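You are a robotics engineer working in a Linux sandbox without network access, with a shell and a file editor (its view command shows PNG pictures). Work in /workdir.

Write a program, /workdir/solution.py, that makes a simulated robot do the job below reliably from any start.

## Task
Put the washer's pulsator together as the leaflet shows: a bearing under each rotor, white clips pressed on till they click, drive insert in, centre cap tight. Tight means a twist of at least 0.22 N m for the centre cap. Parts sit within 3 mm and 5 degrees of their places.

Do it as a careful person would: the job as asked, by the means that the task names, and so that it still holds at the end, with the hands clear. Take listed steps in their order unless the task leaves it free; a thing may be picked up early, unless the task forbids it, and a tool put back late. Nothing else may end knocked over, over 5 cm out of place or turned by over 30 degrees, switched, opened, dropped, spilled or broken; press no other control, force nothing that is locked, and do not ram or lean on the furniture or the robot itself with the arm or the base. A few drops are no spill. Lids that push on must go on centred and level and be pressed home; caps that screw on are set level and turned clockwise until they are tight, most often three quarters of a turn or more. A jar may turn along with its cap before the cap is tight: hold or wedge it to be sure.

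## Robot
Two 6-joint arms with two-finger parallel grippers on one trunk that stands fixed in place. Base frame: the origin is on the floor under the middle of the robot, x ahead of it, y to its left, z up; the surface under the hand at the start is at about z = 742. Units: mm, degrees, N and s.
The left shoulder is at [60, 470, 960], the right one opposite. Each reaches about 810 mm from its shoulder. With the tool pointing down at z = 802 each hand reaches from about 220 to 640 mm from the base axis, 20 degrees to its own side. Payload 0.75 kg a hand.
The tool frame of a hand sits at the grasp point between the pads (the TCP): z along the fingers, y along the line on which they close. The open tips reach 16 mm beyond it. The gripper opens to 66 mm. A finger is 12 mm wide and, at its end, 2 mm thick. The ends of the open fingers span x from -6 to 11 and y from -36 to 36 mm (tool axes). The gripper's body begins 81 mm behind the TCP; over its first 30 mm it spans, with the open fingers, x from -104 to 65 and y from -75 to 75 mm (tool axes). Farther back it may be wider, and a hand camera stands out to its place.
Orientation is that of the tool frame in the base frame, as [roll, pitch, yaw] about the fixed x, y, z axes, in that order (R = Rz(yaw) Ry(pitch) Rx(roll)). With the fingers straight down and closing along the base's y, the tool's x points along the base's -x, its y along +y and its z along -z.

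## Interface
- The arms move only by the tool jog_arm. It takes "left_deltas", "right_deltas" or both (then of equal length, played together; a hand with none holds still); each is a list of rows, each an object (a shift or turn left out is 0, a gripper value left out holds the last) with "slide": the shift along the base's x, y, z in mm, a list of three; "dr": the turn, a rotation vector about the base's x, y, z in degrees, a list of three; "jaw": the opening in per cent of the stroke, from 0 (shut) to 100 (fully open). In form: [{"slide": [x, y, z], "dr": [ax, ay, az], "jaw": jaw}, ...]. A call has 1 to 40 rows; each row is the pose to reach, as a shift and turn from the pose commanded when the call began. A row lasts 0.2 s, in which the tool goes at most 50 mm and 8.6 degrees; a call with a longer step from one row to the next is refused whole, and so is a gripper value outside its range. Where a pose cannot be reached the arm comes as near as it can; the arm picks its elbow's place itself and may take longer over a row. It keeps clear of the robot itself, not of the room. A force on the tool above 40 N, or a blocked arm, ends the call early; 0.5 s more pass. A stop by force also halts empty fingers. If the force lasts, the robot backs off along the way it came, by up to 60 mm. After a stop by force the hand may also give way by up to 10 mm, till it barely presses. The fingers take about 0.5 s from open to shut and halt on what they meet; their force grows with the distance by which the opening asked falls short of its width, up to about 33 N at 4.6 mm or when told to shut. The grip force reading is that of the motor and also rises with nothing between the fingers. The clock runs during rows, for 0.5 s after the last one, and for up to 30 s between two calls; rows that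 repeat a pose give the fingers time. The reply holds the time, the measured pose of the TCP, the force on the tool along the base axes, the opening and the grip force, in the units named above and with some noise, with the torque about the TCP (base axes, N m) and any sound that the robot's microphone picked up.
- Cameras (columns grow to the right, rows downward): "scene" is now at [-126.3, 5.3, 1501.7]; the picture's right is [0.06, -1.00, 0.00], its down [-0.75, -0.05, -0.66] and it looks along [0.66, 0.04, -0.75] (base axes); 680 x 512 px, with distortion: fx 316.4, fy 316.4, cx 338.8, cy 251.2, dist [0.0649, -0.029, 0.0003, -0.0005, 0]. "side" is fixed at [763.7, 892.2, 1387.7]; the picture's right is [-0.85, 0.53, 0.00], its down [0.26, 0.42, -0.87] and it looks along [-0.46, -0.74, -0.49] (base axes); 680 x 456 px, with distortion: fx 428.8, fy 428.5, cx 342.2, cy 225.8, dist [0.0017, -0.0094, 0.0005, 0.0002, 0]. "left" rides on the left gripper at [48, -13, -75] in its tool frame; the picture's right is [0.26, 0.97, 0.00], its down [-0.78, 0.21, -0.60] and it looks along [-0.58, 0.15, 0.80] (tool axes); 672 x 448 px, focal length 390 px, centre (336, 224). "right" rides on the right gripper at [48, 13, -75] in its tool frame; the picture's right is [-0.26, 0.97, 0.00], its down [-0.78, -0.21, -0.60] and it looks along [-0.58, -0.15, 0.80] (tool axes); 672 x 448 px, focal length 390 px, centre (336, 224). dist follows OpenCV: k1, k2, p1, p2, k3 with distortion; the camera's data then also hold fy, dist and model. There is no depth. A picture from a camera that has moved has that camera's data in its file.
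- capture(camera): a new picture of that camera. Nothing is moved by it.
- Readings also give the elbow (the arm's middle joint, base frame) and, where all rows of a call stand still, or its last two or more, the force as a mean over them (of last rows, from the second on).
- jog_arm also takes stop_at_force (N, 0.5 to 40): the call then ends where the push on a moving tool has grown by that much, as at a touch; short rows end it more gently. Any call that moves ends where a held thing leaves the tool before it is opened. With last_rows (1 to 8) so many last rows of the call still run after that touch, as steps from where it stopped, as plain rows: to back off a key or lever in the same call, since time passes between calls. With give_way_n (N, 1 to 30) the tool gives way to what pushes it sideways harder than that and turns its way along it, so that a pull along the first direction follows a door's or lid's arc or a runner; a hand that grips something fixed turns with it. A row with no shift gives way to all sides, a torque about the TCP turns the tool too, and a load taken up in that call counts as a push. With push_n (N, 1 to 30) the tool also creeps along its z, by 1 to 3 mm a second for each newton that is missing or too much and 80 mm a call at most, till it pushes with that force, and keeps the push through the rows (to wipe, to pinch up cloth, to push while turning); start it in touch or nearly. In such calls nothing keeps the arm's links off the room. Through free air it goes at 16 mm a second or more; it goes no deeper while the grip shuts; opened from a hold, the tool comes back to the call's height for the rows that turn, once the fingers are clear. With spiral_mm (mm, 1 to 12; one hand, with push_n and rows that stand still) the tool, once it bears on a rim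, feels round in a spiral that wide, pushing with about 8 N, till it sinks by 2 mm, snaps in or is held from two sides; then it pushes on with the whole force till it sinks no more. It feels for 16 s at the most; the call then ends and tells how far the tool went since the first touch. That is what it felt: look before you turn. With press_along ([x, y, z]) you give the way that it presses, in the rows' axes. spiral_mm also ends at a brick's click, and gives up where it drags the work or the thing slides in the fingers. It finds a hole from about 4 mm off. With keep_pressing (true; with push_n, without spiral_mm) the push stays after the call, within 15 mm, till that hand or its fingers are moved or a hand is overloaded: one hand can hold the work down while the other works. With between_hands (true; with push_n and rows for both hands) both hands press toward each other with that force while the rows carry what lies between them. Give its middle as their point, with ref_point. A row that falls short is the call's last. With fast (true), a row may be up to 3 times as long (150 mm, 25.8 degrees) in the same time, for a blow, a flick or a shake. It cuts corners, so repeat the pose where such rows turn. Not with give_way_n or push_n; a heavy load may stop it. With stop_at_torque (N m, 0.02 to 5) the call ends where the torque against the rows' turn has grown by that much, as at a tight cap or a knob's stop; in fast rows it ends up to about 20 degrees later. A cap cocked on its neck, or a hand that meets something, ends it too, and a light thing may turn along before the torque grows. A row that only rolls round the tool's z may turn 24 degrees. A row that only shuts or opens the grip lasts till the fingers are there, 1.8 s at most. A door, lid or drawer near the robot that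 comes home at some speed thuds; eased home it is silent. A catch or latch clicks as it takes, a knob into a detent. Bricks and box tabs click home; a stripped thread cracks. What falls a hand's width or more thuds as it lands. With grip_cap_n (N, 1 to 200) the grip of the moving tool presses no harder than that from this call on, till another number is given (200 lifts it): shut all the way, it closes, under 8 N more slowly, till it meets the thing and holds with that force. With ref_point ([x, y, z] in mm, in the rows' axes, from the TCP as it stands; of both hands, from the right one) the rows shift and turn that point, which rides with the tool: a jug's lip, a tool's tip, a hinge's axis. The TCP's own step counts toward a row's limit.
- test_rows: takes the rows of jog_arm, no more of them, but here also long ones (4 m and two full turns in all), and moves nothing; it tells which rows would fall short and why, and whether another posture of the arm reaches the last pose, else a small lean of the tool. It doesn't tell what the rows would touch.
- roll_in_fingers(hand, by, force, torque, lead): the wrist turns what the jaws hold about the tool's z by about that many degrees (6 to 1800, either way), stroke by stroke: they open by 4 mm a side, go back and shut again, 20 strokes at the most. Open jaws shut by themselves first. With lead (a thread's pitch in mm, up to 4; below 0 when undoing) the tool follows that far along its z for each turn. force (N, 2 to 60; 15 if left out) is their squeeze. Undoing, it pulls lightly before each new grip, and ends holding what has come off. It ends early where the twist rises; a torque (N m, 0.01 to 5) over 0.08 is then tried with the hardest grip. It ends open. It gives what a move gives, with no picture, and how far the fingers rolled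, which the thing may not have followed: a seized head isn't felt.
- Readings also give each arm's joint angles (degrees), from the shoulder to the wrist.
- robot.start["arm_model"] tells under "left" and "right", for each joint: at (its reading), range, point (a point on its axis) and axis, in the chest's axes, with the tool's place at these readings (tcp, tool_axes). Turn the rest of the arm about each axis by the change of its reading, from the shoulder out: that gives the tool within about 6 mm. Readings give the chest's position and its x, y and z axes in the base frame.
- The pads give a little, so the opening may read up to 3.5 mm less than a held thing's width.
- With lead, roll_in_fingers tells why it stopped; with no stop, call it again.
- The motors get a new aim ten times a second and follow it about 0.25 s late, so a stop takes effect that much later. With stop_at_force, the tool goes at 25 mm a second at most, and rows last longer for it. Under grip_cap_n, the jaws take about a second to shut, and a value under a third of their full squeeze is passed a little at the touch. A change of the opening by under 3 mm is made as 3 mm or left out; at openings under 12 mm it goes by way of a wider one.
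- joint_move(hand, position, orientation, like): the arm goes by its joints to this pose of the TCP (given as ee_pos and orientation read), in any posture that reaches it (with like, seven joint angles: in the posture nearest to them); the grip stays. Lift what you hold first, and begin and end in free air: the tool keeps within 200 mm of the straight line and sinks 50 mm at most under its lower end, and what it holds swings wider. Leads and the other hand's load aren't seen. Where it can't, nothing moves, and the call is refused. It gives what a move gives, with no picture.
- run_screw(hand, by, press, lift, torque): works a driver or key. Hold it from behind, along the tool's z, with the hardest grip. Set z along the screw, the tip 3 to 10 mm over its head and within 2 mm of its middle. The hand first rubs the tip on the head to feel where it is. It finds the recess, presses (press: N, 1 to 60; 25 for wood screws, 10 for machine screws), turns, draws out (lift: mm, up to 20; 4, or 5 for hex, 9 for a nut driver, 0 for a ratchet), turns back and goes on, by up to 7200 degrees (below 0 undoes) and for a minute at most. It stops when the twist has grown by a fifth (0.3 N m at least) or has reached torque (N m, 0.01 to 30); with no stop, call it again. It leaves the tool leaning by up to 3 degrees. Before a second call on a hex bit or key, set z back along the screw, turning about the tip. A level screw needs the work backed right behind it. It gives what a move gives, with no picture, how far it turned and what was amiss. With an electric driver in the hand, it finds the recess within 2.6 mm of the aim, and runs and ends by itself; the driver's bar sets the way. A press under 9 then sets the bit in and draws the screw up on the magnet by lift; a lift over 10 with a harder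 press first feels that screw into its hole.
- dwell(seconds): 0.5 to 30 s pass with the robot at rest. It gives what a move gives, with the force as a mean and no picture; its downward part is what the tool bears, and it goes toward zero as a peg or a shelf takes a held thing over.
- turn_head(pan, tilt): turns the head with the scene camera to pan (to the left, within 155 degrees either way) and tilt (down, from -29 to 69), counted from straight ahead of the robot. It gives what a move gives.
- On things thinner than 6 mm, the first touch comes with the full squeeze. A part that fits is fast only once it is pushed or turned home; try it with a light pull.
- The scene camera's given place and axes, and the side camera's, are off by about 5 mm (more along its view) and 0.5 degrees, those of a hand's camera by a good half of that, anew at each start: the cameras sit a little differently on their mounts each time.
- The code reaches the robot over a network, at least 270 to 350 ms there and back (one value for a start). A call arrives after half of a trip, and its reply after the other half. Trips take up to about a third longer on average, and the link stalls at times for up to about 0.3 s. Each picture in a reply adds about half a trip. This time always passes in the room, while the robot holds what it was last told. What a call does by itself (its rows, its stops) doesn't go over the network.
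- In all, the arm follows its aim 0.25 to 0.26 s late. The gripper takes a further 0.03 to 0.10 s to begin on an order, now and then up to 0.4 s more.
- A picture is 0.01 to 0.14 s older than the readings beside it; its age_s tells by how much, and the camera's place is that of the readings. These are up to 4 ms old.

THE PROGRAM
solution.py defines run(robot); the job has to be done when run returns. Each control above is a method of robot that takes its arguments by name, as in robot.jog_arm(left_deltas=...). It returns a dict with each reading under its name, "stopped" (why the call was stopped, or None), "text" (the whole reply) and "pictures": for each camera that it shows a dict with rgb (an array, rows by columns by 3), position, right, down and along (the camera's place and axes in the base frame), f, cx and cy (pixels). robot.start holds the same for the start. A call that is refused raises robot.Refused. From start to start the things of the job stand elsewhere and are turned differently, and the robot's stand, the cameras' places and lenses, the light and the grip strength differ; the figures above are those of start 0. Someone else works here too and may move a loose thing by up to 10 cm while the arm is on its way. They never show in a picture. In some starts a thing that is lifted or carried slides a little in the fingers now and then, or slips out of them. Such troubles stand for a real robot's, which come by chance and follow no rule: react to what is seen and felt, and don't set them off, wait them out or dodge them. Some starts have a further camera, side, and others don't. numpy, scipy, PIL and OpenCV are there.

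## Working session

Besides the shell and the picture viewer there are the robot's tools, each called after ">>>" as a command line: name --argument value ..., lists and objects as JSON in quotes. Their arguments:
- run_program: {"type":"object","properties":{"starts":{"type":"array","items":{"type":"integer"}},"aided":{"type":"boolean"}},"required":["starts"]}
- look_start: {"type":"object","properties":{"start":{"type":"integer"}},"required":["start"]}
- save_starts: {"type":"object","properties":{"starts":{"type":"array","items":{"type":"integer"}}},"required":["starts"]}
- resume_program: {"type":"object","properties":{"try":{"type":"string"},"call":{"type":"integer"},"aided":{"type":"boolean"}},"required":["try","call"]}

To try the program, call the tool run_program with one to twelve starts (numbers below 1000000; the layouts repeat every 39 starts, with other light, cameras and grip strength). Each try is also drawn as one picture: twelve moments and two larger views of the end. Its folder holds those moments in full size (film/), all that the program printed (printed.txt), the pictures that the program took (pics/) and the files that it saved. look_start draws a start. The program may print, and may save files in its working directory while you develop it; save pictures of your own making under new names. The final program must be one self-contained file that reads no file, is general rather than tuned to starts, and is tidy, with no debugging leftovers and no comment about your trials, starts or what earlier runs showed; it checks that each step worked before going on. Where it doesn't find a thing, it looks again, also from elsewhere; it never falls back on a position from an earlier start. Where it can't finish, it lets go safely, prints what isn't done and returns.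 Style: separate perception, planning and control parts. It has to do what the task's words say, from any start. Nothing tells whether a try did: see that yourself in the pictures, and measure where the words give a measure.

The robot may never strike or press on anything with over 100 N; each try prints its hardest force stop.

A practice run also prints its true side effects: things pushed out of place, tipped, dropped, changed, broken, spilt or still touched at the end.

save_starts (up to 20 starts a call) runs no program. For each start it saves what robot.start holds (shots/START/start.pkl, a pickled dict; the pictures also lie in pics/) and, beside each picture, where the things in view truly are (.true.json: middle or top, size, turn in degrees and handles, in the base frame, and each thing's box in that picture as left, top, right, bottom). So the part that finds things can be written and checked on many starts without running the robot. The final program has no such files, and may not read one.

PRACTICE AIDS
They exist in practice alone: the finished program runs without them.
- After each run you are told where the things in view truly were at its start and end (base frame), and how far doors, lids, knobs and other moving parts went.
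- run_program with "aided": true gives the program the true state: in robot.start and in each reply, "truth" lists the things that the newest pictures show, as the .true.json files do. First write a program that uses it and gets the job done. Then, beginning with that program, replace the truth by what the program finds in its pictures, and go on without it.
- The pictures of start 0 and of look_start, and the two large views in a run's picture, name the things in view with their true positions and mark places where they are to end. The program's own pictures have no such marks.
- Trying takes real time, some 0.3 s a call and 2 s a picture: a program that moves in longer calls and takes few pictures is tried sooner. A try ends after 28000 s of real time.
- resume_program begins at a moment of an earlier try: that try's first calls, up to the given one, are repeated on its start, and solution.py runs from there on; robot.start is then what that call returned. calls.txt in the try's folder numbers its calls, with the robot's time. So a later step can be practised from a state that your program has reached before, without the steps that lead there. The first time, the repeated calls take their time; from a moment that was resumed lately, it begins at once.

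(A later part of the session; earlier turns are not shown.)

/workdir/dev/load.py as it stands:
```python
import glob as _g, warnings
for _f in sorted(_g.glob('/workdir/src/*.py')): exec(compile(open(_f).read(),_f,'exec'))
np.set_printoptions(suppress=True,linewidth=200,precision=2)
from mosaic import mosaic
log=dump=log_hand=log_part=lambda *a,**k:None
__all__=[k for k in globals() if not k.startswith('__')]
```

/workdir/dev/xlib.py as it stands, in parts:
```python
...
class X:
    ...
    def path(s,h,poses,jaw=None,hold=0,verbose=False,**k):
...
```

View /workdir/runs/043_start403/film.png

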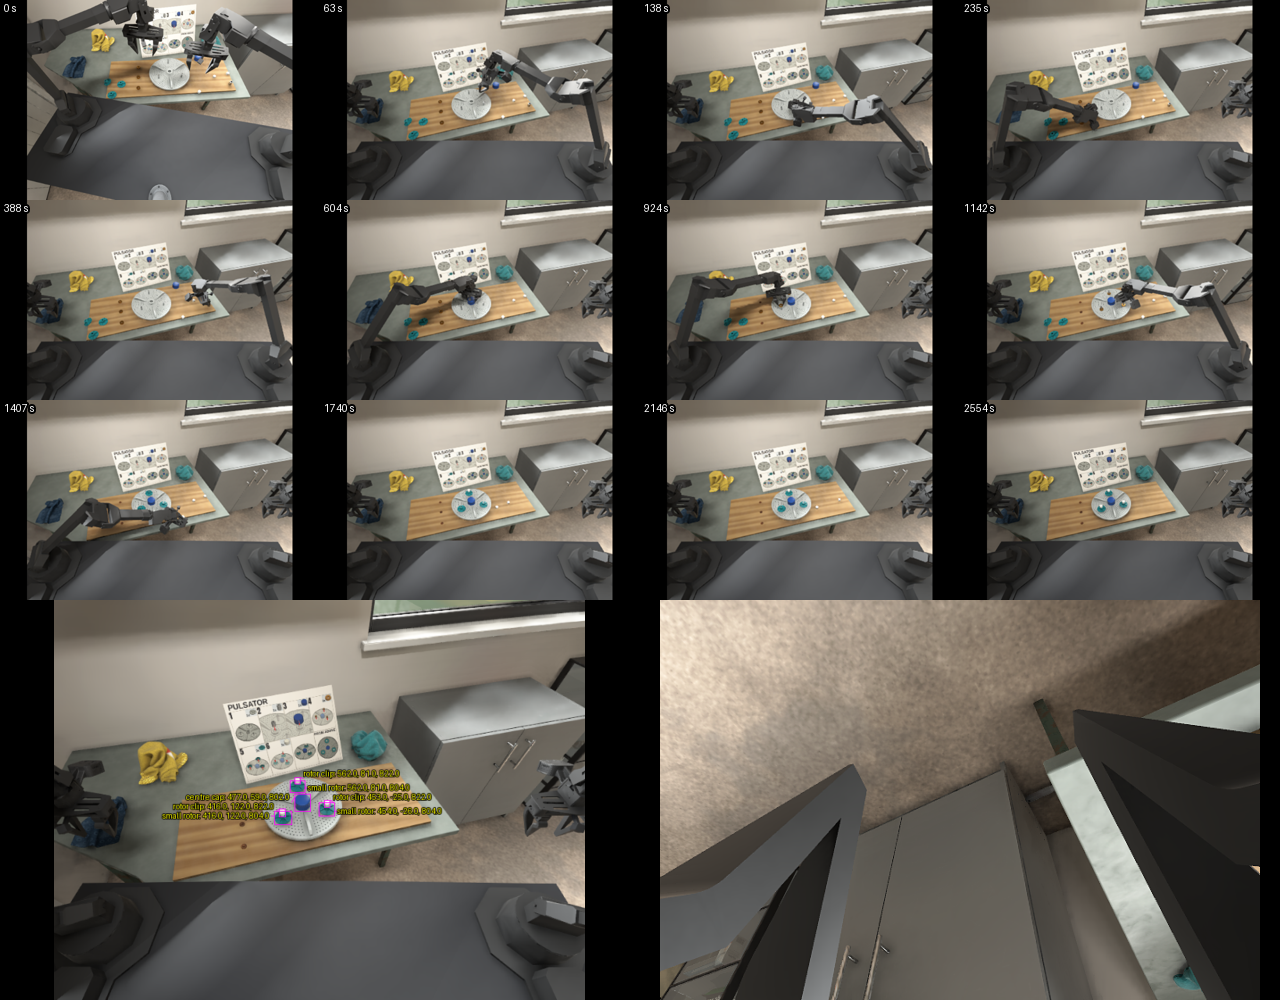

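```bash
cd /workdir && sed -n '1,3p;760,900p' runs/043_start403/calls.txt | cut -c1-150; ls runs/043_start403/pics | tail -190 | grep -v json | tr '\n' ' '
```

```text
1 4.8 s jog_arm
2 10.4 s jog_arm
3 11.9 s turn_head
760 1609.0 s jog_arm
761 1610.4 s jog_arm
762 1611.8 s jog_arm
763 1613.0 s jog_arm
764 1614.9 s jog_arm
765 1617.3 s jog_arm
766 1622.0 s jog_arm
767 1622.3 s capture
768 1627.8 s jog_arm
769 1628.2 s capture
770 1636.8 s jog_arm
771 1641.9 s jog_arm
772 1642.2 s capture
773 1646.0 s jog_arm
774 1646.3 s capture
775 1652.8 s jog_arm
776 1659.7 s jog_arm
777 1660.0 s capture
778 1662.2 s jog_arm
779 1663.7 s jog_arm
780 1665.1 s jog_arm
781 1666.5 s jog_arm
782 1667.9 s jog_arm
783 1668.2 s capture
784 1670.0 s jog_arm
785 1672.4 s jog_arm
786 1672.8 s capture
787 1679.4 s jog_arm
788 1679.7 s capture
789 1681.2 s jog_arm
790 1683.4 s jog_arm
791 1689.4 s jog_arm
792 1689.8 s capture
793 1691.5 s jog_arm
794 1692.9 s jog_arm
795 1694.4 s jog_arm
796 1695.8 s jog_arm
797 1697.2 s jog_arm
798 1698.7 s jog_arm
799 1699.8 s jog_arm
800 1701.7 s jog_arm
801 1704.1 s jog_arm
802 1708.1 s jog_arm
803 1708.4 s capture
804 1714.7 s jog_arm
805 1715.0 s capture
806 1723.8 s jog_arm
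807 1728.8 s jog_arm
808 1729.1 s capture
809 1733.0 s jog_arm
810 1733.3 s capture
811 1739.8 s jog_arm
812 1745.7 s jog_arm
813 1746.0 s capture
814 1747.4 s jog_arm
815 1749.0 s jog_arm
816 1751.2 s jog_arm
817 1755.9 s jog_arm
818 1756.3 s capture
819 1763.3 s jog_arm
820 1768.4 s jog_arm
821 1768.7 s capture
822 1772.5 s jog_arm
823 1772.8 s capture
824 1778.2 s jog_arm
825 1783.8 s jog_arm
826 1784.2 s capture
827 1790.2 s jog_arm
828 1790.5 s capture
829 1796.1 s jog_arm
830 1796.4 s capture
831 1798.6 s jog_arm
832 1800.0 s jog_arm
833 1801.5 s jog_arm
834 1802.9 s jog_arm
835 1804.4 s jog_arm
836 1804.7 s capture
837 1806.5 s jog_arm
838 1808.9 s jog_arm
839 1809.2 s capture
840 1815.0 s jog_arm
841 1815.3 s capture
842 1816.8 s jog_arm
843 1819.0 s jog_arm
844 1826.0 s jog_arm
845 1826.3 s capture
846 1828.1 s jog_arm
847 1829.6 s jog_arm
848 1831.0 s jog_arm
849 1832.4 s jog_arm
850 1833.8 s jog_arm
851 1835.2 s jog_arm
852 1836.6 s jog_arm
853 1837.8 s jog_arm
854 1839.5 s jog_arm
855 1841.9 s jog_arm
856 1846.1 s jog_arm
857 1846.4 s capture
858 1853.0 s jog_arm
859 1853.4 s capture
860 1862.0 s jog_arm
861 1867.1 s jog_arm
862 1867.5 s capture
863 1871.3 s jog_arm
864 1871.6 s capture
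865 1878.0 s jog_arm
866 1884.5 s jog_arm
867 1884.8 s capture
868 1886.7 s jog_arm
869 1888.1 s jog_arm
870 1889.6 s jog_arm
871 1891.0 s jog_arm
872 1892.4 s jog_arm
873 1892.7 s capture
874 1894.5 s jog_arm
875 1896.9 s jog_arm
876 1897.2 s capture
877 1906.3 s jog_arm
878 1909.3 s jog_arm
879 1909.6 s capture
880 1911.0 s jog_arm
881 1913.3 s jog_arm
882 1920.7 s jog_arm
883 1921.0 s capture
884 1922.7 s jog_arm
885 1924.3 s jog_arm
886 1925.7 s jog_arm
887 1927.1 s jog_arm
888 1928.5 s jog_arm
889 1930.2 s jog_arm
890 1931.5 s jog_arm
891 1933.0 s jog_arm
892 1934.2 s jog_arm
893 1936.0 s jog_arm
894 1938.4 s jog_arm
895 1944.2 s jog_arm
896 1944.5 s capture
897 1949.1 s jog_arm
898 1949.4 s capture
899 1956.2 s jog_arm
900 1956.6 s capture
197_left.png 322_left.png 324_left.png 330_left.png 333_left.png 337_left.png 366_left.png 368_left.png 418_left.png 420_left.png 426_left.png 429_left.png 431_left.png 448_left.png 450_left.png 491_left.png 493_left.png 500_left.png 503_left.png 505_left.png 530_left.png 533_right.png 561_right.png 564_left.png 570_left.png 573_left.png 575_left.png 627_left.png 630_left.png 636_left.png 639_left.png 641_left.png 668_left.png 671_left.png 677_left.png 680_left.png 683_left.png 704_left.png 707_left.png 713_left.png 719_left.png 722_left.png 725_left.png 775_left.png 778_left.png 792_left.png 796_right.png 802_right.png 805_right.png 807_right.png 811_right.png 824_right.png 826_right.png 829_left.png 831_left.png 835_right.png 841_right.png 844_right.png 846_right.png 850_right.png 861_right.png 863_right.png 866_left.png 868_left.png 872_right.png 877_right.png 880_left.png 882_left.png 885_right.png 887_right.png 889_right.png 895_right.png 898_right.png 900_right.png 904_right.png 917_right.png 919_right.png 922_left.png 924_left.png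 927_right.png 933_right.png 936_right.png 939_right.png 943_right.png 957_right.png 959_right.png 961_right.png 964_left.png 966_left.png 969_right.png 975_right.png 978_right.png 981_right.png 985_right.png 999_right.png 
```

```bash
cd /workdir && cat src/30_find.py | sed -n '/^def find_in_fingers/,/^def [a-z_]*(/p'; grep -n "^def \|^class " src/30_find.py src/15_outline.py src/20_calib.py src/10_camera.py src/00_head.py; cat dev/seen.py
```

```text
def find_in_fingers(kind, view, held):
    """A part's pose in the tool's frame, after it may have slid or swung from the pose in which it was held."""
    expected, outline = view.tool @ held, kind.outline
    kept = outline.fit([view], expected, expected, (1.5, 1.5, 0.15, 0.1, 0.1, 2), expected.R)
    swung = [expected.turned(rot(view.tool.R[:, 1] * angle), view.tool @ FINGERTIPS).spun(spin)
             for angle in range(-40, 41, 10) for spin in (range(-20, 31, 10) if kind.six_sided else [0])]
    moved = max((outline.fit([view], pose, pose, (3, 1.5, 3, 1, 5, 1), view.tool.R)
                 for pose in [kept] + outline.slide(view, swung, 7.0)[:3]), key=lambda pose: outline.match(view, pose)[0])
    pose = moved if outline.match(view, moved)[0] > outline.match(view, kept)[0] + 0.08 else kept
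    log_hand(kind, view, expected, kept, moved, pose is moved)  #dev
    return view.tool.inverse() @ pose


def find_on_seat(seat, view, disc):
src/30_find.py:12:def find_lumps(view, disc):
src/30_find.py:39:def perch(kind, local):
src/30_find.py:47:def resting_poses(kind, tilt, view, point, disc):
src/30_find.py:58:def lies_level(pose):
src/30_find.py:62:def clip_right_way_round(view, pose):
src/30_find.py:72:def refit(kind, view, pose):
src/30_find.py:84:def looks_right(part, view):
src/30_find.py:99:def is_at_rest(part, disc):
src/30_find.py:110:def recognise(view, point, disc, kinds):
src/30_find.py:125:def same_sighting(part, other):
src/30_find.py:132:def find_again(part, view, reach):
src/30_find.py:145:def find_in_fingers(kind, view, held):
src/30_find.py:158:def find_on_seat(seat, view, disc):
src/15_outline.py:5:def straight_edge(a, b, faces=(None, None), sharp=True, spacing=2.5):
src/15_outline.py:13:def turned_edges(profile, creases, sides=36):
src/15_outline.py:28:def hole_edge(radius, z, face):
src/15_outline.py:33:class Outline:
src/15_outline.py:125:def find_fingertips(views):
src/20_calib.py:5:class ArmErrors:
src/20_calib.py:31:class Calibration:
src/10_camera.py:7:class View:
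src/10_camera.py:74:def sample(image, pixels):
src/10_camera.py:80:def disk(diameter):
src/10_camera.py:86:def dot_pattern():
src/10_camera.py:99:def spot_disc(view, height):
src/10_camera.py:125:def find_dots(rgb):
src/10_camera.py:142:def _camera_from_dots(view, pixels, dots, guess, doubt):
src/10_camera.py:158:def camera_over_disc(view, disc, doubt):
src/00_head.py:23:def norm(v):
src/00_head.py:27:def unit(v):
src/00_head.py:31:def rot(vector):
src/00_head.py:36:def rotvec(matrix):
src/00_head.py:44:def angle_between(a, b):
src/00_head.py:48:def swing(a, b):
src/00_head.py:54:def heading(v):
src/00_head.py:58:def wrap(angle, period=360.0):
src/00_head.py:62:def circle(radius, z, count=48, first=0.0):
src/00_head.py:67:class Pose:
src/00_head.py:112:def finger_section(back):
src/00_head.py:117:def outside_finger(points, finger, opening):
src/00_head.py:125:def forward(side, q, with_jacobian=False):
src/00_head.py:140:def stretch(side, tool):
src/00_head.py:145:def inverse(side, tool):
src/00_head.py:157:def hand_axes(facing, lean):
src/00_head.py:174:def ground_level(points, margin=0.0):
"""seen.py RUN x y z [lo hi]: crops of raw pictures around a base-frame point"""
import json
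from rd import *
from rd import _files
run=sys.argv[1]; p=np.array(list(map(float,sys.argv[2:5]))); lo,hi=(map(int,sys.argv[5:7]) if len(sys.argv)>5 else (0,9999))
ims=[]
for n,f in _files(run).items():
    if not lo<=n<=hi: continue
    pic=json.load(open(f[:-3]+'json')); v=View({**pic,'rgb':np.zeros((448,672,3),np.uint8)})
    loc=v.pose.inverse()@p
    if loc[2]>0 and v.inside(v.project(p),10) and norm(loc)<520:
        v=View({**pic,'rgb':cv2.imread(f)[...,::-1].copy()}); v.n=n
        ims.append(crop(v,[],130*390/loc[2],200,at=v.project(p),text=f'{norm(loc):.0f} {f[-9:-4]}'))
print(len(ims)); sheet(ims[:42],'a',7)
```

```bash
cd /workdir && sed -n '1,60p' dev/rd.py; sed -n '1,145p' src/30_find.py
```

```text
import pickle,glob,sys
from load import *
def records(run):
    f=open(f'/workdir/runs/{run}/D.pkl','rb'); out=[]
    while 1:
        try: out.append(pickle.load(f))
        except EOFError: return out
import functools,os
@functools.cache
def _files(run):
    fs=sorted((f for f in glob.glob(f'/workdir/runs/{run}/pics/*.png') if not os.path.basename(f).startswith('000')),key=lambda f:int(os.path.basename(f).split('_')[0]))
    ns=[int(l.split()[0]) for l in open(f'/workdir/runs/{run}/calls.txt') if 'capture' in l]
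    assert len(fs)==len(ns),(len(fs),len(ns))
    return dict(zip(ns,fs))
def pic_file(run,n): return _files(run)[n]
def P(t): return Pose(*t)
def view_of(run,d):
    rgb=cv2.imread(pic_file(run,d['n']))[...,::-1].copy()
    v=View({**d['pic'],'rgb':rgb},P(d['cam']),P(d['tool']),d['gap']); v.n=d['n']; v.truth=d.get('truth'); v.disc=P(d['disc']) if d['disc'] else None; return v
BYNAME={k.name:k for k in (INSERT,CAP,BEARING,ROTOR,CLIP)}
def crop(v,items,size=160,out=420,at=None,text=''):
    c=v.project(items[0][1].p) if at is None else np.array(at,float); s=out/size
    M=np.float32([[s,0,out/2-s*c[0]],[0,s,out/2-s*c[1]]]); im=cv2.warpAffine(v.rgb,M,(out,out),flags=cv2.INTER_CUBIC)
    for (k,ps),col in zip(items,[(255,0,0),(0,255,0),(0,0,255)]*9):
        for p in k.outline.trace(v,ps)[1]: cv2.circle(im,tuple(np.round((p-c)*s+out/2).astype(int).tolist()),1,col,-1)
    cv2.putText(im,f'{v.n} {text}',(3,14),0,.45,(255,255,0),1); return im
def sheet(ims,name,cols=3):
    ims=list(ims)
    while len(ims)%cols: ims.append(ims[0]*0)
    cv2.imwrite(f'/workdir/tmp/{name}.png',np.vstack([np.hstack(ims[i:i+cols]) for i in range(0,len(ims),cols)])[...,::-1])


# ---- Loose parts ---------------------------------------------------------------------

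TONES = {       # least and greatest lightness, warmth and greenness, as in View.tones
    INSERT: ((3.6, -0.15, -0.08), (6, 0.44, 0.11)), CLIP: ((4.7, -0.15, -0.08), (6, 0.24, 0.1)),
    CAP: ((3.6, -1.5, -0.3), (6, -0.1, 0.14)), ROTOR: ((3.6, -1.5, 0.05), (6, -0.06, 0.7)),
    BEARING: ((3.6, -0.05, -0.05), (6, 0.9, 0.3))}
LARGE, SMALL = (CAP, ROTOR), (INSERT, BEARING, CLIP)


def find_lumps(view, disc):
    """Points on bench, board and disc where a part may lie, each with the kinds that it may be of.

    Large parts show as patches of a cool colour, small ones as spots where edges run in all directions.
    """
    scale = view.focal[0] / (view.pose.p[2] - disc.p[2] + 15)

    def blurred(image, size):
        return cv2.GaussianBlur(image.astype(np.float32), (0, 0), size * scale)

    cool = view.tones[..., 1] < -0.22
    edges = View({**view.picture, "rgb": cv2.medianBlur(view.rgb, int(7 * scale) | 1)}, view.pose).edges
    edges = edges * (blurred(cool, 3) < 0.1)[..., None]
    local, lumps = view.at(disc.inverse() @ view.pose), []
    for kinds, response, least in ((LARGE, blurred(cool, 14) - blurred(cool, 35), 0.25),
                                   (SMALL, blurred(np.linalg.norm(edges, axis=2), 8)
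                                    - np.linalg.norm(blurred(edges, 8), axis=2), 0.08)):
        peaks = (response == ndimage.maximum_filter(response, int(20 * scale))) & (response > least)
        for pixel in np.argwhere(peaks)[:, ::-1]:
            point = local.on_level(pixel, 8.0)
            if ground_level(point) < 0:
                point = local.on_level(pixel, BOARD_TOP + 4)
            if -250 < point[0] < 250 and abs(point[1]) < 600 and view.shows(disc @ point):
                lumps.append((disc @ point, kinds))
    return lumps


def perch(kind, local):
    """How far over the ground a part may sit at a point of the disc's frame: on a pin's collar, or on a fitted part."""
    def near(places, distance):
        return np.linalg.norm((places - local)[:, :2], axis=1).min() < distance

    return 4.0 * (kind is BEARING and near(BOARD_PINS, 18)) + 10.0 * (kind in (ROTOR, CLIP) and near(PEGS, 30))


def resting_poses(kind, tilt, view, point, disc):
    """Ways in which a part may lie at a tilt where a view shows a point."""
    local = disc.inverse() @ point
    levels = {*ground_level(local + circle(22, 0, 8)), ground_level(local) + perch(kind, local)}
    turn = 180 if kind.two_way and tilt == 90 else 360 if tilt % 180 else 60 if kind.six_sided else 1
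    for level in [min(levels)] if tilt % 90 and tilt not in kind.halfway else levels:
        middle = view.on_level(view.project(point), disc.p[2] + level + kind.rest_height(tilt))
        for yaw in range(0, turn, 15 if turn < 360 or kind is CAP else 30):
            yield Pose(middle, rot(Z * yaw) @ rot(Y * tilt)).spun(30 * kind.six_sided)


def lies_level(pose):
    return abs(wrap(angle_between(pose.axis, Z), 90)) < 2


def clip_right_way_round(view, pose):
    """A clip's pose, turned over if need be: its outline is the same either way, but only its foot has a hole."""
    facing = pose.axis @ unit(view.pose.p - pose.p)
    foot_shown = pose if facing < 0 else pose @ UPSIDE_DOWN
    if abs(facing) < 0.4 or not view.shows(foot_shown @ (-Z * CLIP.height / 2)):
        return pose
    hole = Outline(CLIP_HOLE).match(view, foot_shown, list(product((-1.5, 0, 1.5), repeat=2))).max()
    return foot_shown if hole > 0.35 else foot_shown @ UPSIDE_DOWN


def refit(kind, view, pose):
    """The part that matches a view best, near a resting pose."""
    tilt, height = (0.05, 1.5) if lies_level(pose) else (12, 3)
    turn = 15 if kind.six_sided or abs(pose.axis[2]) < 0.999 else 0.05
    scale = view.focal[0] / norm(pose.p - view.pose.p)
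    reaches = np.maximum(2, np.array([0.24, 0.2, 0.14, 0.08, 0]) * min(kind.radius, 18) * scale)
    pose = kind.outline.fit([view], pose, pose, (20, 20, height, tilt, tilt, turn), reaches=reaches)
    if kind is CLIP:
        pose = clip_right_way_round(view, pose)
    return Part(kind, pose, float(kind.outline.match(view, pose)[0]))


def looks_right(part, view):
    """Whether a part is mostly in view, has its kind's colour and is outlined all round.

    A bearing seen edge-on is a plain bar, like much else, so it has to match better.
    """
    kind, pose = part.kind, part.pose
    inner = pose @ (0.65 * kind.hull)
    if part.match < 0.5 or view.shows(pose @ kind.hull).mean() < 0.75 or not view.shows(inner).any():
        return False
    tones = np.median(sample(view.tones, view.project(inner[view.shows(inner)])[None])[0], 0)
    edge_on = kind is BEARING and abs(pose.axis @ unit(pose.p - view.pose.p)) < 0.4
    return ((tones > TONES[kind][0]).all() and (tones < TONES[kind][1]).all()
            and kind.outline.weakest_match(view, pose) > (0.55 if edge_on else 0.28))


def is_at_rest(part, disc):
    """Whether a part lies on what is under it."""
    local = disc.inverse() @ part.pose
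    hull, doubt = local @ part.kind.hull, 3 + 0.03 * abs(local.p[1])
    sunk = (ground_level(hull, -3 - doubt) - hull[:, 2]).max()
    foot = hull[hull[:, 2] < hull[:, 2].min() + 2].mean(0)
    afloat = foot[2] - ground_level(foot, doubt) - perch(part.kind, local.p)
    in_rib = part.kind in (INSERT, CLIP) and np.linalg.norm((RIBS - local.p)[:, :2], axis=1).min() < 5
    return max(sunk, afloat) < 7 and not in_rib


def recognise(view, point, disc, kinds):
    """The part that explains the most edges near a point; or None."""
    def merit(part):
        length = part.kind.outline.trace(view, part.pose)[3].sum() * norm(part.pose.p - view.pose.p)
        return (part.match + 0.05 * lies_level(part.pose) - 0.35) * length ** 0.8

    parts = []
    for kind in kinds:
        for tilt in kind.tilts:
            poses = list(resting_poses(kind, tilt, view, point, disc))
            poses = kind.outline.slide(view, poses, max(14.0, 0.85 * kind.radius), keep_height=True)
            parts += [refit(kind, view, pose) for pose in poses[:2 if tilt % 90 else 3]]
    return max((part for part in parts if looks_right(part, view) and is_at_rest(part, disc)), key=merit, default=None)


def same_sighting(part, other):
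    """Whether two views clearly show the same part lying the same way."""
    alike = part.pose.axis @ other.pose.axis
    return (other.kind is part.kind and norm(other.pose.p - part.pose.p) < 10 and other.match + part.match > 1.15
            and (abs(alike) if part.kind in SMALL else alike) > 0.94)


def find_again(part, view, reach):
    """A part as a new view shows it, lying the same way within reach (mm) of its known place; or None.

    Right at that place it may be half hidden.
    """
    slid = part.kind.outline.slide(view, [part.pose], reach, keep_height=True)[0]
    found = max((refit(part.kind, view, pose) for pose in (part.pose, slid)), key=lambda fit: fit.match)
    log('again', found.pose.p - part.pose.p, rotvec(found.pose.R @ part.pose.R.T), found.match)  #dev
    dump(tag='fit', kind=part.kind.name, pose=found.pose, what='again')  #dev
    least = 0.3 if norm(found.pose.p - part.pose.p) < 3 else 0.5
    return found if found.match > least and found.pose.axis @ part.pose.axis > 0 else None


def find_in_fingers(kind, view, held):
```

```bash
cd /workdir && export OMP_NUM_THREADS=1 && python3 - <<'E'
import json,glob,os,numpy as np
fs=sorted(glob.glob('runs/043_start403/pics/*.json'),key=lambda f:int(os.path.basename(f).split('_')[0]))
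for f in fs:
    n=int(os.path.basename(f).split('_')[0])
    if n<770 or n>1130: continue
    p=json.load(open(f))
    print(os.path.basename(f)[:-5],np.round(p['position']).astype(int),np.round(p['along'],2))
E
```

```text
775_left [593 188 971] [-0.15 -0.53 -0.83]
778_left [579  99 952] [-0.29 -0.11 -0.95]
792_left [511 193 945] [ 0.31 -0.72 -0.62]
796_right [ 480 -238  897] [ 0.05  0.09 -0.99]
802_right [ 499 -249  865] [ 0.05  0.09 -0.99]
805_right [ 500 -251  892] [ 0.06  0.09 -0.99]
807_right [413 104 943] [-0.09  0.05 -0.99]
811_right [ 473 -132  874] [-0.36  0.09 -0.93]
824_right [ 497 -169  900] [-0.38  0.33 -0.86]
826_right [327  76 960] [ 0.45  0.24 -0.86]
829_left [339 216 946] [ 0.5  -0.59 -0.64]
831_left [426 244 946] [-0.07 -0.8  -0.6 ]
835_right [ 526 -318  897] [ 0.08  0.07 -0.99]
841_right [ 541 -334  866] [ 0.08  0.07 -0.99]
844_right [ 543 -336  893] [ 0.08  0.08 -0.99]
846_right [412 104 945] [-0.09  0.05 -0.99]
850_right [ 498 -224  877] [-0.11  0.25 -0.96]
861_right [ 512 -272  900] [-0.15  0.48 -0.86]
863_right [326  75 960] [ 0.46  0.24 -0.86]
866_left [341 215 948] [ 0.5  -0.58 -0.64]
868_left [425 245 946] [-0.07 -0.8  -0.6 ]
872_right [ 514 -238  895] [-0.13 -0.07 -0.99]
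877_right [435  30 956] [-0.15  0.46 -0.87]
880_left [337 217 947] [ 0.49 -0.59 -0.64]
882_left [426 244 946] [-0.07 -0.8  -0.6 ]
885_right [ 467 -239 1051] [ 0.01  0.19 -0.98]
887_right [ 519 -198  899] [ 0.36  0.02 -0.93]
889_right [ 548 -200  897] [ 0.02  0.09 -1.  ]
895_right [ 567 -203  864] [ 0.02  0.1  -1.  ]
898_right [ 568 -203  889] [ 0.02  0.1  -1.  ]
900_right [413 103 943] [-0.09  0.05 -0.99]
904_right [ 489 -228  879] [ 0.13  0.32 -0.94]
917_right [ 464 -265  900] [ 0.24  0.44 -0.87]
919_right [329  75 962] [ 0.45  0.23 -0.86]
922_left [338 218 946] [ 0.49 -0.59 -0.64]
924_left [425 244 945] [-0.07 -0.8  -0.6 ]
927_right [ 486 -137  893] [-0.09 -0.13 -0.99]
933_right [ 469 -121  861] [-0.09 -0.13 -0.99]
936_right [ 469 -122  887] [-0.08 -0.13 -0.99]
939_right [415 105 943] [-0.08  0.06 -0.99]
943_right [ 506 -384  796] [0.1  1.   0.01]
957_right [ 562 -338  902] [-0.39  0.34 -0.86]
959_right [ 530 -437  917] [-0.1   0.76 -0.64]
961_right [328  78 960] [ 0.45  0.23 -0.86]
964_left [338 215 946] [ 0.49 -0.59 -0.64]
966_left [427 244 945] [-0.07 -0.8  -0.6 ]
969_right [ 514 -237  894] [-0.13 -0.07 -0.99]
975_right [ 510 -216  862] [-0.14 -0.07 -0.99]
978_right [ 510 -215  888] [-0.13 -0.07 -0.99]
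981_right [414 104 946] [-0.09  0.05 -1.  ]
985_right [ 466 -131  876] [-0.27  0.1  -0.96]
999_right [ 498 -170  899] [-0.39  0.33 -0.86]
1001_right [328  78 961] [ 0.45  0.23 -0.86]
1004_left [338 214 945] [ 0.49 -0.59 -0.64]
1006_left [426 245 946] [-0.07 -0.8  -0.6 ]
1009_right [ 486 -138  893] [-0.09 -0.13 -0.99]
1015_right [ 470 -122  861] [-0.09 -0.13 -0.99]
1018_right [ 470 -122  887] [-0.08 -0.13 -0.99]
1021_right [412 105 944] [-0.09  0.05 -1.  ]
1025_right [ 474 -132  873] [-0.36  0.1  -0.93]
1034_right [ 509 -156  899] [-0.46  0.23 -0.86]
1036_right [324  76 962] [ 0.45  0.23 -0.86]
1040_left [337 215 945] [ 0.49 -0.59 -0.64]
1042_left [426 245 945] [-0.07 -0.8  -0.6 ]
1045_right [ 413 -120  894] [ 0.03  0.1  -0.99]
1051_right [ 435 -127  865] [ 0.03  0.1  -0.99]
1054_right [ 436 -126  891] [ 0.03  0.11 -0.99]
1056_right [414 106 943] [-0.09  0.05 -0.99]
1061_right [ 453 -108  874] [ 0.1  -0.31 -0.95]
1072_right [ 389 -118  901] [ 0.52 -0.01 -0.85]
1074_right [459  35 955] [-0.27  0.41 -0.87]
1077_left [339 216 948] [ 0.49 -0.59 -0.64]
1079_left [426 244 945] [-0.07 -0.8  -0.6 ]
1083_right [ 416 -123  897] [ 0.03  0.1  -0.99]
1089_right [ 440 -129  865] [ 0.03  0.09 -1.  ]
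1092_right [ 439 -131  889] [ 0.03  0.1  -0.99]
1094_right [413 104 943] [-0.09  0.05 -0.99]
1099_right [ 447 -102  873] [ 0.16 -0.37 -0.92]
1114_right [440 -58 896] [ 0.15 -0.53 -0.83]
1116_right [460  35 956] [-0.26  0.4  -0.88]
1119_left [340 215 946] [ 0.49 -0.59 -0.64]
1121_left [426 244 947] [-0.07 -0.8  -0.6 ]
1124_right [ 470 -152  894] [-0.13 -0.07 -0.99]
1130_right [ 465 -132  860] [-0.14 -0.07 -0.99]
```

```bash
cd /workdir && export OMP_NUM_THREADS=1 && ls runs/043_start403/pics | grep png | sort -n | tail -32 | tr '\n' ' '; python3 - <<'E'
import cv2,numpy as np
ims=[]
for n in (805,807,846,900,939,981,1021,1056,1094):
    im=cv2.imread(f'runs/043_start403/pics/{n}_right.png'); cv2.putText(im,str(n),(5,25),0,0.9,(0,255,255),2); ims.append(cv2.resize(im,None,fx=.75,fy=.75))
cv2.imwrite('tmp/loop403.png',np.vstack([np.hstack(ims[i:i+3]) for i in (0,3,6)]))
E
```

```text
1042_left.png 1045_right.png 1051_right.png 1054_right.png 1056_right.png 1061_right.png 1072_right.png 1074_right.png 1077_left.png 1079_left.png 1083_right.png 1089_right.png 1092_right.png 1094_right.png 1099_right.png 1114_right.png 1116_right.png 1119_left.png 1121_left.png 1124_right.png 1130_right.png 1133_right.png 1137_right.png 1173_right.png 1175_right.png 1181_right.png 1187_right.png 1190_right.png 1192_right.png 1212_right.png 1215_right.png 1231_right.png 
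```

View /workdir/tmp/loop403.png

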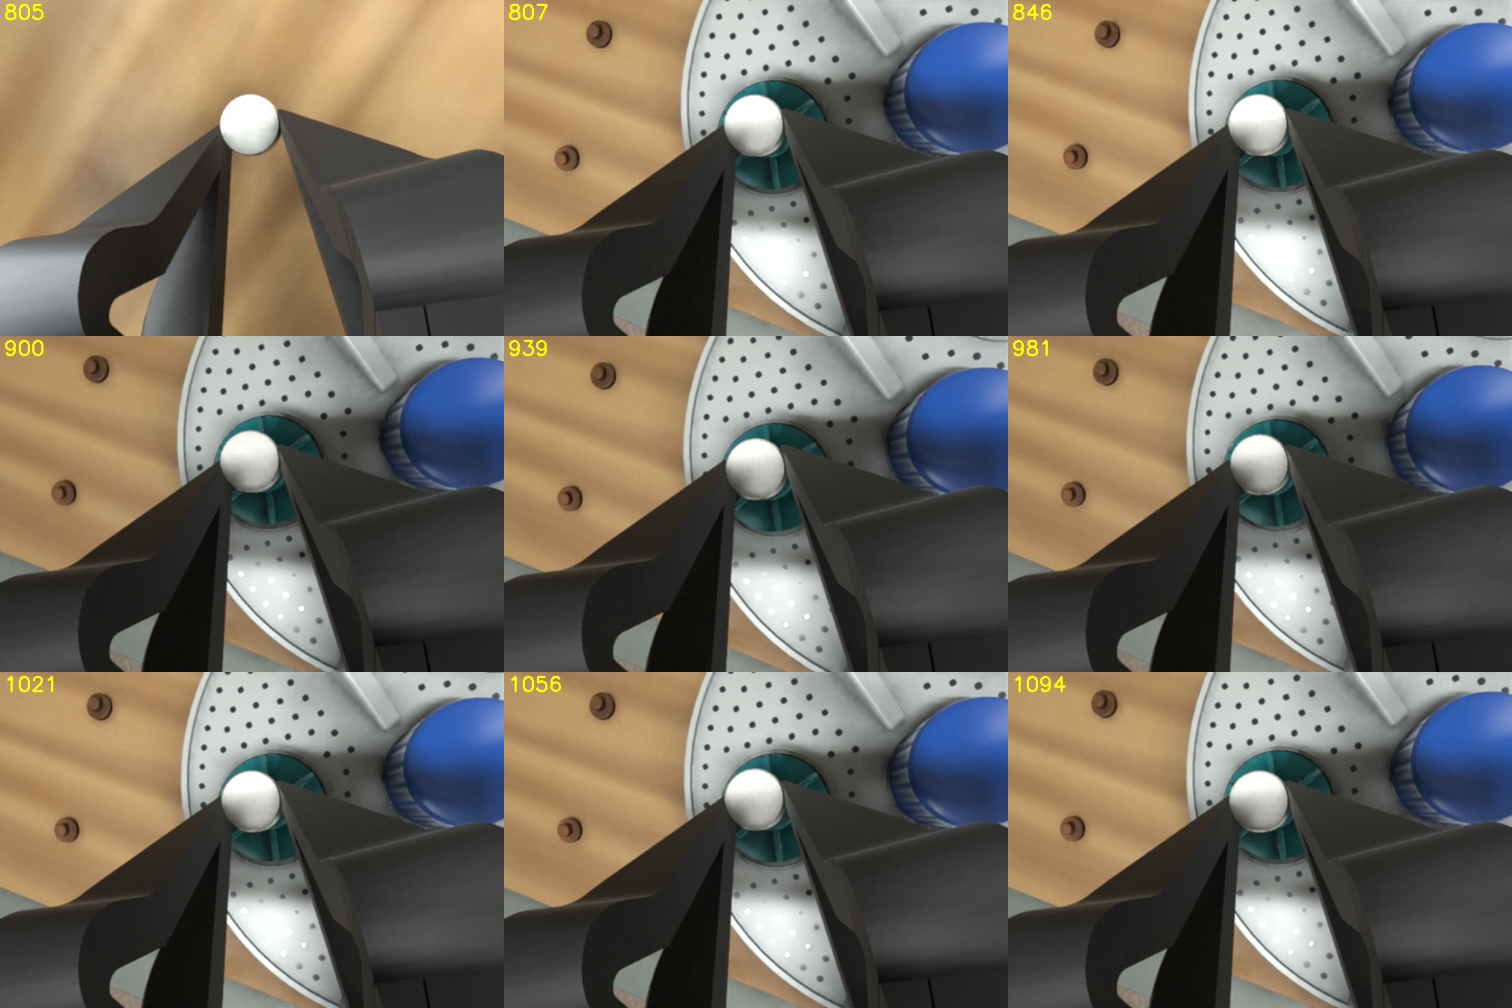

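```bash
cd /workdir && cat src/10_camera.py | sed -n 1,80p; cat src/15_outline.py; cat dev/load.py; grep -n "def log_hand" -A22 dev/*.py | head -50
```

```text
# ======================================================================================
# Perception
# ======================================================================================

class View:
    """A picture with the pose of its camera (axes: right, down, along); for a hand's, also of tool and fingers."""

    def __init__(self, picture, pose=None, tool=None, opening=None):
        self.picture, self.tool, self.opening = picture, tool, opening
        self.rgb = picture["rgb"]
        if pose is None:
            u, _, vt = np.linalg.svd(np.column_stack([picture[k] for k in ("right", "down", "along")]))
            pose = Pose(picture["position"], u @ vt)
        self.pose = pose
        self.focal = np.array([picture["f"], picture.get("fy", picture["f"])], float)
        self.centre = np.array([picture["cx"], picture["cy"]], float) - 0.5
        self.bulge = tuple(picture.get("dist", (0.0, 0.0)))[:2]

    def at(self, pose):
        return View(self.picture, pose)

    def project(self, points):
        local = (points - self.pose.p) @ self.pose.R
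        u = local[..., :2] / np.maximum(local[..., 2:], 1.0)
        if any(self.bulge):
            r2 = np.minimum((u ** 2).sum(-1, keepdims=True), 2.6)
            u = u * (1 + self.bulge[0] * r2 + self.bulge[1] * r2 ** 2)
        return u * self.focal + self.centre

    def rays(self, pixels):
        """Lines of sight through pixels of a picture without distortion."""
        u = (np.asarray(pixels, float) - self.centre) / self.focal
        return np.concatenate([u, np.ones_like(u[..., :1])], -1) @ self.pose.R.T

    def on_level(self, pixels, z):
        rays = self.rays(pixels)
        return self.pose.p + rays * (z - self.pose.p[2]) / np.minimum(rays[..., 2:], -1e-3)

    def inside(self, pixels, margin=0.0):
        return ((pixels >= margin) & (pixels <= np.array(self.rgb.shape[1::-1]) - 1 - margin)).all(-1)

    def shows(self, points):
        """Which points lie in the picture and not behind a finger."""
        shown = self.inside(self.project(points), 3.0)
        if self.tool is None:
            return shown
        eye, local = self.tool.inverse() @ self.pose.p, self.tool.inverse() @ points
        for finger in (1, -1):
            near, far = (outside_finger(end, finger, self.opening) - 0.6 for end in (eye, local))
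            crossing = near / (near - far + 1e-9)
            enters = np.where(near > far, crossing, 0).max(-1)
            leaves = np.where(near > far, 1, crossing).min(-1)
            shown &= enters >= leaves
        return shown

    @cached_property
    def tones(self):
        """Lightness and two colour differences on a logarithmic scale."""
        logs = np.log(cv2.GaussianBlur(self.rgb.astype(np.float32), (0, 0), 0.8) + 25)
        return logs @ np.float32([[0.33, 0.6, -0.5], [0.34, 0, 1], [0.33, -0.6, -0.5]])

    @cached_property
    def edges(self):
        """Sharp edges as vectors up to length one, pointing at twice the angle of the edge's normal."""
        fine = self.tones - cv2.GaussianBlur(self.tones, (0, 0), 4)
        gx, gy, fx, fy = (cv2.Sobel(image, -1, i, 1 - i, scale=1 / 8) for image in (self.tones, fine) for i in (1, 0))
        power = np.maximum((gx * fx + gy * fy).sum(2), 0)
        scale = power / (power + 0.016 ** 2) / ((gx * gx + gy * gy).sum(2) + 1e-9)
        return np.dstack([(gx * gx - gy * gy).sum(2), 2 * (gx * gy).sum(2)]) * scale[..., None]


def sample(image, pixels):
    """The image's values on a two-dimensional array of pixel positions."""
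    pixels = np.clip(pixels, -1e4, 1e4).astype(np.float32)
    return cv2.remap(image, pixels, None, cv2.INTER_LINEAR, borderMode=cv2.BORDER_REPLICATE)


def disk(diameter):


# ---- Outlines ------------------------------------------------------------------------

def straight_edge(a, b, faces=(None, None), sharp=True, spacing=2.5):
    """Short pieces of an edge, each a row: middle, run, the normals of its two faces, and whether it is sharp."""
    count = max(1, round(norm(b - a) / spacing))
    normals = [np.zeros(3) if face is None else face for face in faces]
    return [np.r_[a + (i + 0.5) / count * (b - a), (b - a) / count, normals[0], normals[1], sharp]
            for i in range(count)]


def turned_edges(profile, creases, sides=36):
    """Edges of a solid turned from a profile of (radius, z); those not named as creases show only in silhouette."""
    rings = np.array([circle(radius, z, sides) for radius, z in profile])
    ahead = np.roll(rings, -1, 1)
    faces = np.cross(ahead[:-1] - rings[1:], ahead[1:] - rings[:-1])
    faces = np.concatenate([[np.tile(-Z, (sides, 1))], faces / np.linalg.norm(faces, axis=2, keepdims=True),
                            [np.tile(Z, (sides, 1))]])
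    pieces = []
    for i, k in np.ndindex(len(rings), sides):
        pieces += straight_edge(rings[i, k], ahead[i, k], faces[i:i + 2, k], i in creases)
        if i:
            pieces += straight_edge(rings[i - 1, k], rings[i, k], faces[i, [k - 1, k]], sides <= 6)
    return pieces


def hole_edge(radius, z, face):
    rim = circle(radius, z, 20)
    return [piece for k in range(20) for piece in straight_edge(rim[k - 1], rim[k], (face, face))]


class Outline:
    """The edges of a solid, to be matched with pictures."""

    def __init__(self, pieces, plate=None):
        """plate: radius and z of a round plate that hides the edges behind it."""
        self.pieces, self.plate = np.array(pieces), plate
        self.points, self.runs, self.face_a, self.face_b, sharp = np.split(self.pieces, [3, 6, 9, 12], 1)
        self.sharp = sharp[:, 0] > 0

    def above(self, level):
        return Outline(self.pieces[self.points[:, 2] > level])

    def trace(self, view, pose):
        """The pieces that a view shows: their points, pixels, normals in the picture and lengths in pixels."""
        sight = pose.inverse() @ view.pose.p - self.points
        a, b = (sight * self.face_a).sum(1) >= 0, (sight * self.face_b).sum(1) >= 0
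        facing = (a != b) | (a & self.sharp)
        if self.plate:
            share = (self.plate[1] - self.points[:, 2:]) / (sight[:, 2:] + 1e-9)
            facing &= (share[:, 0] <= 0) | (np.linalg.norm((self.points + share * sight)[:, :2], axis=1) > self.plate[0])
        points, runs = pose @ self.points[facing], self.runs[facing] @ pose.R.T
        shown = view.shows(points)
        pixels = view.project(points[shown])
        along = view.project(points[shown] + runs[shown]) - pixels
        lengths = np.linalg.norm(along, axis=1) + 1e-9
        return points[shown], pixels, along[:, ::-1] * (1, -1) / lengths[:, None], lengths

    def _scores(self, view, pose, shifts, edges):
        """How well each piece lies on an edge for each shift in the picture; its doubled normal; and its length."""
        _, pixels, normals, lengths = self.trace(view, pose)
        if len(pixels) < 6:
            return np.zeros((len(shifts), 1)), np.zeros((1, 2)), np.ones(1)
        doubled = np.column_stack([normals[:, 0] ** 2 - normals[:, 1] ** 2, 2 * normals.prod(1)])
        return (sample(edges, np.asarray(shifts)[:, None] + pixels) * doubled).sum(2), doubled, lengths

    def match(self, view, pose, shifts=((0.0, 0.0),), edges=None):
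        """For each shift in the picture, the share of the outline that lies on edges."""
        scores, _, lengths = self._scores(view, pose, shifts, view.edges if edges is None else edges)
        return scores @ lengths / lengths.sum()

    def weakest_match(self, view, pose):
        """The match of the pieces that run one way, for the worst way; straight edges alone leave it low."""
        scores, doubled, lengths = self._scores(view, pose, [(0.0, 0.0)], view.edges)
        weights = lengths * np.maximum(circle(1, 0, 8)[:, :2] @ doubled.T, 1e-3)
        return float((weights @ scores[0] / weights.sum(1)).min())

    def slide(self, view, poses, reach, keep_height=False):
        """Each pose moved across the view, by up to reach (mm), to its best match; the best comes first."""
        scale = view.focal[0] / (view.pose.inverse() @ poses[0].p)[2]
        blur = max(1.0, 0.6 * scale)
        edges = cv2.GaussianBlur(view.edges, (0, 0), blur)
        steps = np.arange(-reach * scale, reach * scale + 1, 1.4 * blur)
        shifts = np.dstack(np.meshgrid(steps, steps)).reshape(-1, 2)
        found = []
        for pose in poses:
            scores = self.match(view, pose, shifts, edges)
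            moved = pose.p + view.pose.R[:, :2] @ shifts[scores.argmax()] / scale
            if keep_height:
                moved = view.on_level(view.project(moved), pose.p[2])
            found.append((scores.max(), Pose(moved, pose.R)))
        return [pose for _, pose in sorted(found, key=lambda item: -item[0])]

    def _pulls(self, view, pose, reach):
        """For each piece: how it moves with the pose, how far off the nearest edge lies, and its weight."""
        points, pixels, normals, lengths = self.trace(view, pose)
        if not len(points):
            return np.empty((0, 8))
        steps = np.arange(-reach - 1, reach + 1.1, 0.25)
        tones = sample(view.tones, pixels[:, None] + normals[:, None] * steps[:, None])
        slope = ndimage.gaussian_filter1d(np.linalg.norm(tones[:, 6:] - tones[:, :-6], axis=2) / 1.5, 1.5)
        middle, steps = slope[:, 1:-1], steps[4:-4]
        merit = ((middle > slope[:, :-2]) & (middle >= slope[:, 2:])) * middle ** 2 / (middle ** 2 + 0.035 ** 2)
        best = (merit * (1 - 0.4 * (steps / reach) ** 2)).argmax(1)
        moves = np.column_stack([((view.project(points + 0.1 * e) - pixels) * normals).sum(1) * 10 for e in np.eye(3)])
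        return np.column_stack([moves, np.radians(np.cross(points - pose.p, moves)), steps[best],
                                merit[np.arange(len(best)), best] * np.minimum(lengths / 8, 1)])

    def fit(self, views, pose, expected, spread, axes=np.eye(3), reaches=(7, 5, 3, 2)):
        """Draws a pose onto the edges. spread: how far it may be from the expected one, along and about the axes."""
        frame = np.kron(np.eye(2), axes)
        hold = frame @ np.diag(1 / np.square(spread)) @ frame.T
        for reach in reaches:
            pulls = np.vstack([self._pulls(view, pose, reach) for view in views])
            jac, miss, step = pulls[:, :6], pulls[:, 6], np.zeros(6)
            back = hold @ np.r_[expected.p - pose.p, rotvec(expected.R @ pose.R.T)]
            for slack in (reach, reach / 2, reach / 4):
                weighted = jac.T * pulls[:, 7] / (1 + ((miss - jac @ step) / slack) ** 2)
                step = np.linalg.solve(weighted @ jac + hold, weighted @ miss + back)
            pose = Pose(pose.p + step[:3], rot(step[3:]) @ pose.R)
        return pose


def find_fingertips(views):
    """Where the middle of the open fingertips lies in the camera's frame, from pictures with unlike backgrounds."""
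    pieces = []
    for finger in (1, -1):
        def corner(back, x, y):
            bounds = finger_section(back)
            return np.array([bounds[x], finger * (views[0].opening / 2 + bounds[y]), FINGERTIPS[2] - back]) - FINGERTIPS
        pieces += (straight_edge(corner(0, 0, 2), corner(0, 1, 2), spacing=1.5)
                   + straight_edge(corner(1, 0, 2), corner(36, 0, 2)) + straight_edge(corner(1, 1, 3), corner(27, 1, 3)))
    fingers = Outline(pieces)
    blend = View({**views[0].picture, "rgb": np.mean([view.rgb for view in views], 0)}, Pose())
    expected = views[0].pose.inverse() @ views[0].tool @ Pose(FINGERTIPS)
    rough = fingers.slide(blend, [expected.shifted(Z * depth) for depth in range(-15, 16)], 12.0)[:4]
    fits = [fingers.fit([blend], pose, expected, (5, 5, 5, 0.4, 0.4, 0.4)) for pose in rough]
    return max(fits, key=lambda pose: fingers.match(blend, pose)[0]).p
import glob as _g, warnings
for _f in sorted(_g.glob('/workdir/src/*.py')): exec(compile(open(_f).read(),_f,'exec'))
np.set_printoptions(suppress=True,linewidth=200,precision=2)
from mosaic import mosaic
log=dump=log_hand=log_part=lambda *a,**k:None
__all__=[k for k in globals() if not k.startswith('__')]
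dev/common.py:44:def log_hand(kind,v,e,kept,moved,took):
dev/common.py-45-    t=true_near(kind,e.p)
dev/common.py-46-    log('hand',(kept.p-e.p)@v.tool.R,kind.outline.match(v,kept)[0],'MOVED' if took else 'free',(moved.p-e.p)@v.tool.R,rotvec(moved.R@e.R.T)@v.tool.R,kind.outline.match(v,moved)[0],'gap',v.opening,t and ((t[0]-e.p).round(1),t[2]))
dev/common.py-47-    dump(tag='fit',kind=kind.name,pose=moved if took else kept,what='hand',expected=e)
dev/common.py-48-def finish(w,todo):
dev/common.py-49-    if w.disc is not None:
dev/common.py-50-        w.look_at(w.disc.p,260,slant=35)
dev/common.py-51-        for s in SEATS: log('END',s.name,true_on(s))
dev/common.py-52-    log('RESULT',[s.name for s in todo],G['t'])
dev/common.py-53-def resumed(robot,done=0):
dev/common.py-54-    r=robot.dwell(seconds=0.5); G['n']+=3
dev/common.py-55-    r['pictures']={s:robot.capture(camera=s)['pictures'][s] for s in SIDES}; robot.start=r
dev/common.py-56-    w=Workplace(robot); w.find_disc()
dev/common.py-57-    for s in SEATS[:done]: w.fitted[s]=Part(s.kind,w.disc@s.pose(s.home))
dev/common.py-58-    return w,Fitter(w)
```

```bash
cd /workdir && ls dev; cat dev/build.sh; ls -d runs/0{37,38,39,40,41,42}_* | tr '\n' ' '; nproc; df -h . | tail -1
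```

```text
an5.py
brief.sh
build.sh
cal0.py
common.py
crop0.py
crop1.py
dims.py
dots0.py
dots1.py
dots2.py
dres.py
drops.py
ds.py
ed.py
fing0.py
fits.py
kin.py
layouts.py
load.py
mosaic.py
nosight.py
plot.py
pr.sh
rd.py
reach.py
res.py
seen.py
seg.sh
solution_037.py
solution_043.py
src_038
src_039
t78.py
t_64.py
t_clip.py
t_close.py
t_dir.py
t_drop.py
t_fing.py
t_fing2.py
t_fing3.py
t_flip.py
t_gate.py
t_hand.py
t_l3.py
t_land.py
t_lost.py
t_one.py
t_plan.py
t_plan2.py
t_spot.py
t_surv.py
t_tilt.py
t_tone.py
t_tone2.py
tab.py
top.py
truth.py
tw.py
x1.py
x10.py
x11.py
x12.py
x13.py
x14.py
x15.py
x16.py
x17.py
x2.py
x3.py
x4.py
x5.py
x6.py
x7.py
x8.py
x9.py
x_drop.py
xhead.py
xlib.py
xpick.py
#!/bin/sh
# build.sh final | build.sh [harness files]
cd /workdir
if [ "$1" = final ]; then cat src/*.py | grep -v '#dev$' > solution.py; else cat src/*.py dev/common.py "$@" > solution.py; fi
python3 -m py_compile solution.py && wc -l solution.py
runs/037_start222 runs/037_start223 runs/037_start224 runs/037_start225 runs/037_start226 runs/037_start227 runs/037_start228 runs/037_start229 runs/037_start230 runs/037_start231 runs/037_start232 runs/037_start233 runs/038_start240 runs/038_start241 runs/038_start243 runs/038_start244 runs/038_start245 runs/038_start246 runs/038_start247 runs/038_start248 runs/038_start250 runs/038_start251 runs/038_start252 runs/038_start254 runs/039_start120 runs/039_start243 runs/039_start244 runs/039_start247 runs/039_start250 runs/039_start251 runs/039_start252 runs/039_start254 runs/039_start255 runs/039_start256 runs/039_start257 runs/039_start259 runs/040_start120 runs/040_start159 runs/040_start164 runs/040_start198 runs/041_start198 runs/041_start237 runs/041_start275 runs/041_start276 runs/041_start287 runs/041_start288 runs/041_start290 runs/041_start292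 runs/041_start296 runs/041_start297 runs/041_start302 runs/041_start305 runs/042_start198 2
/dev/vda        252G   14G   68G  17% /
```

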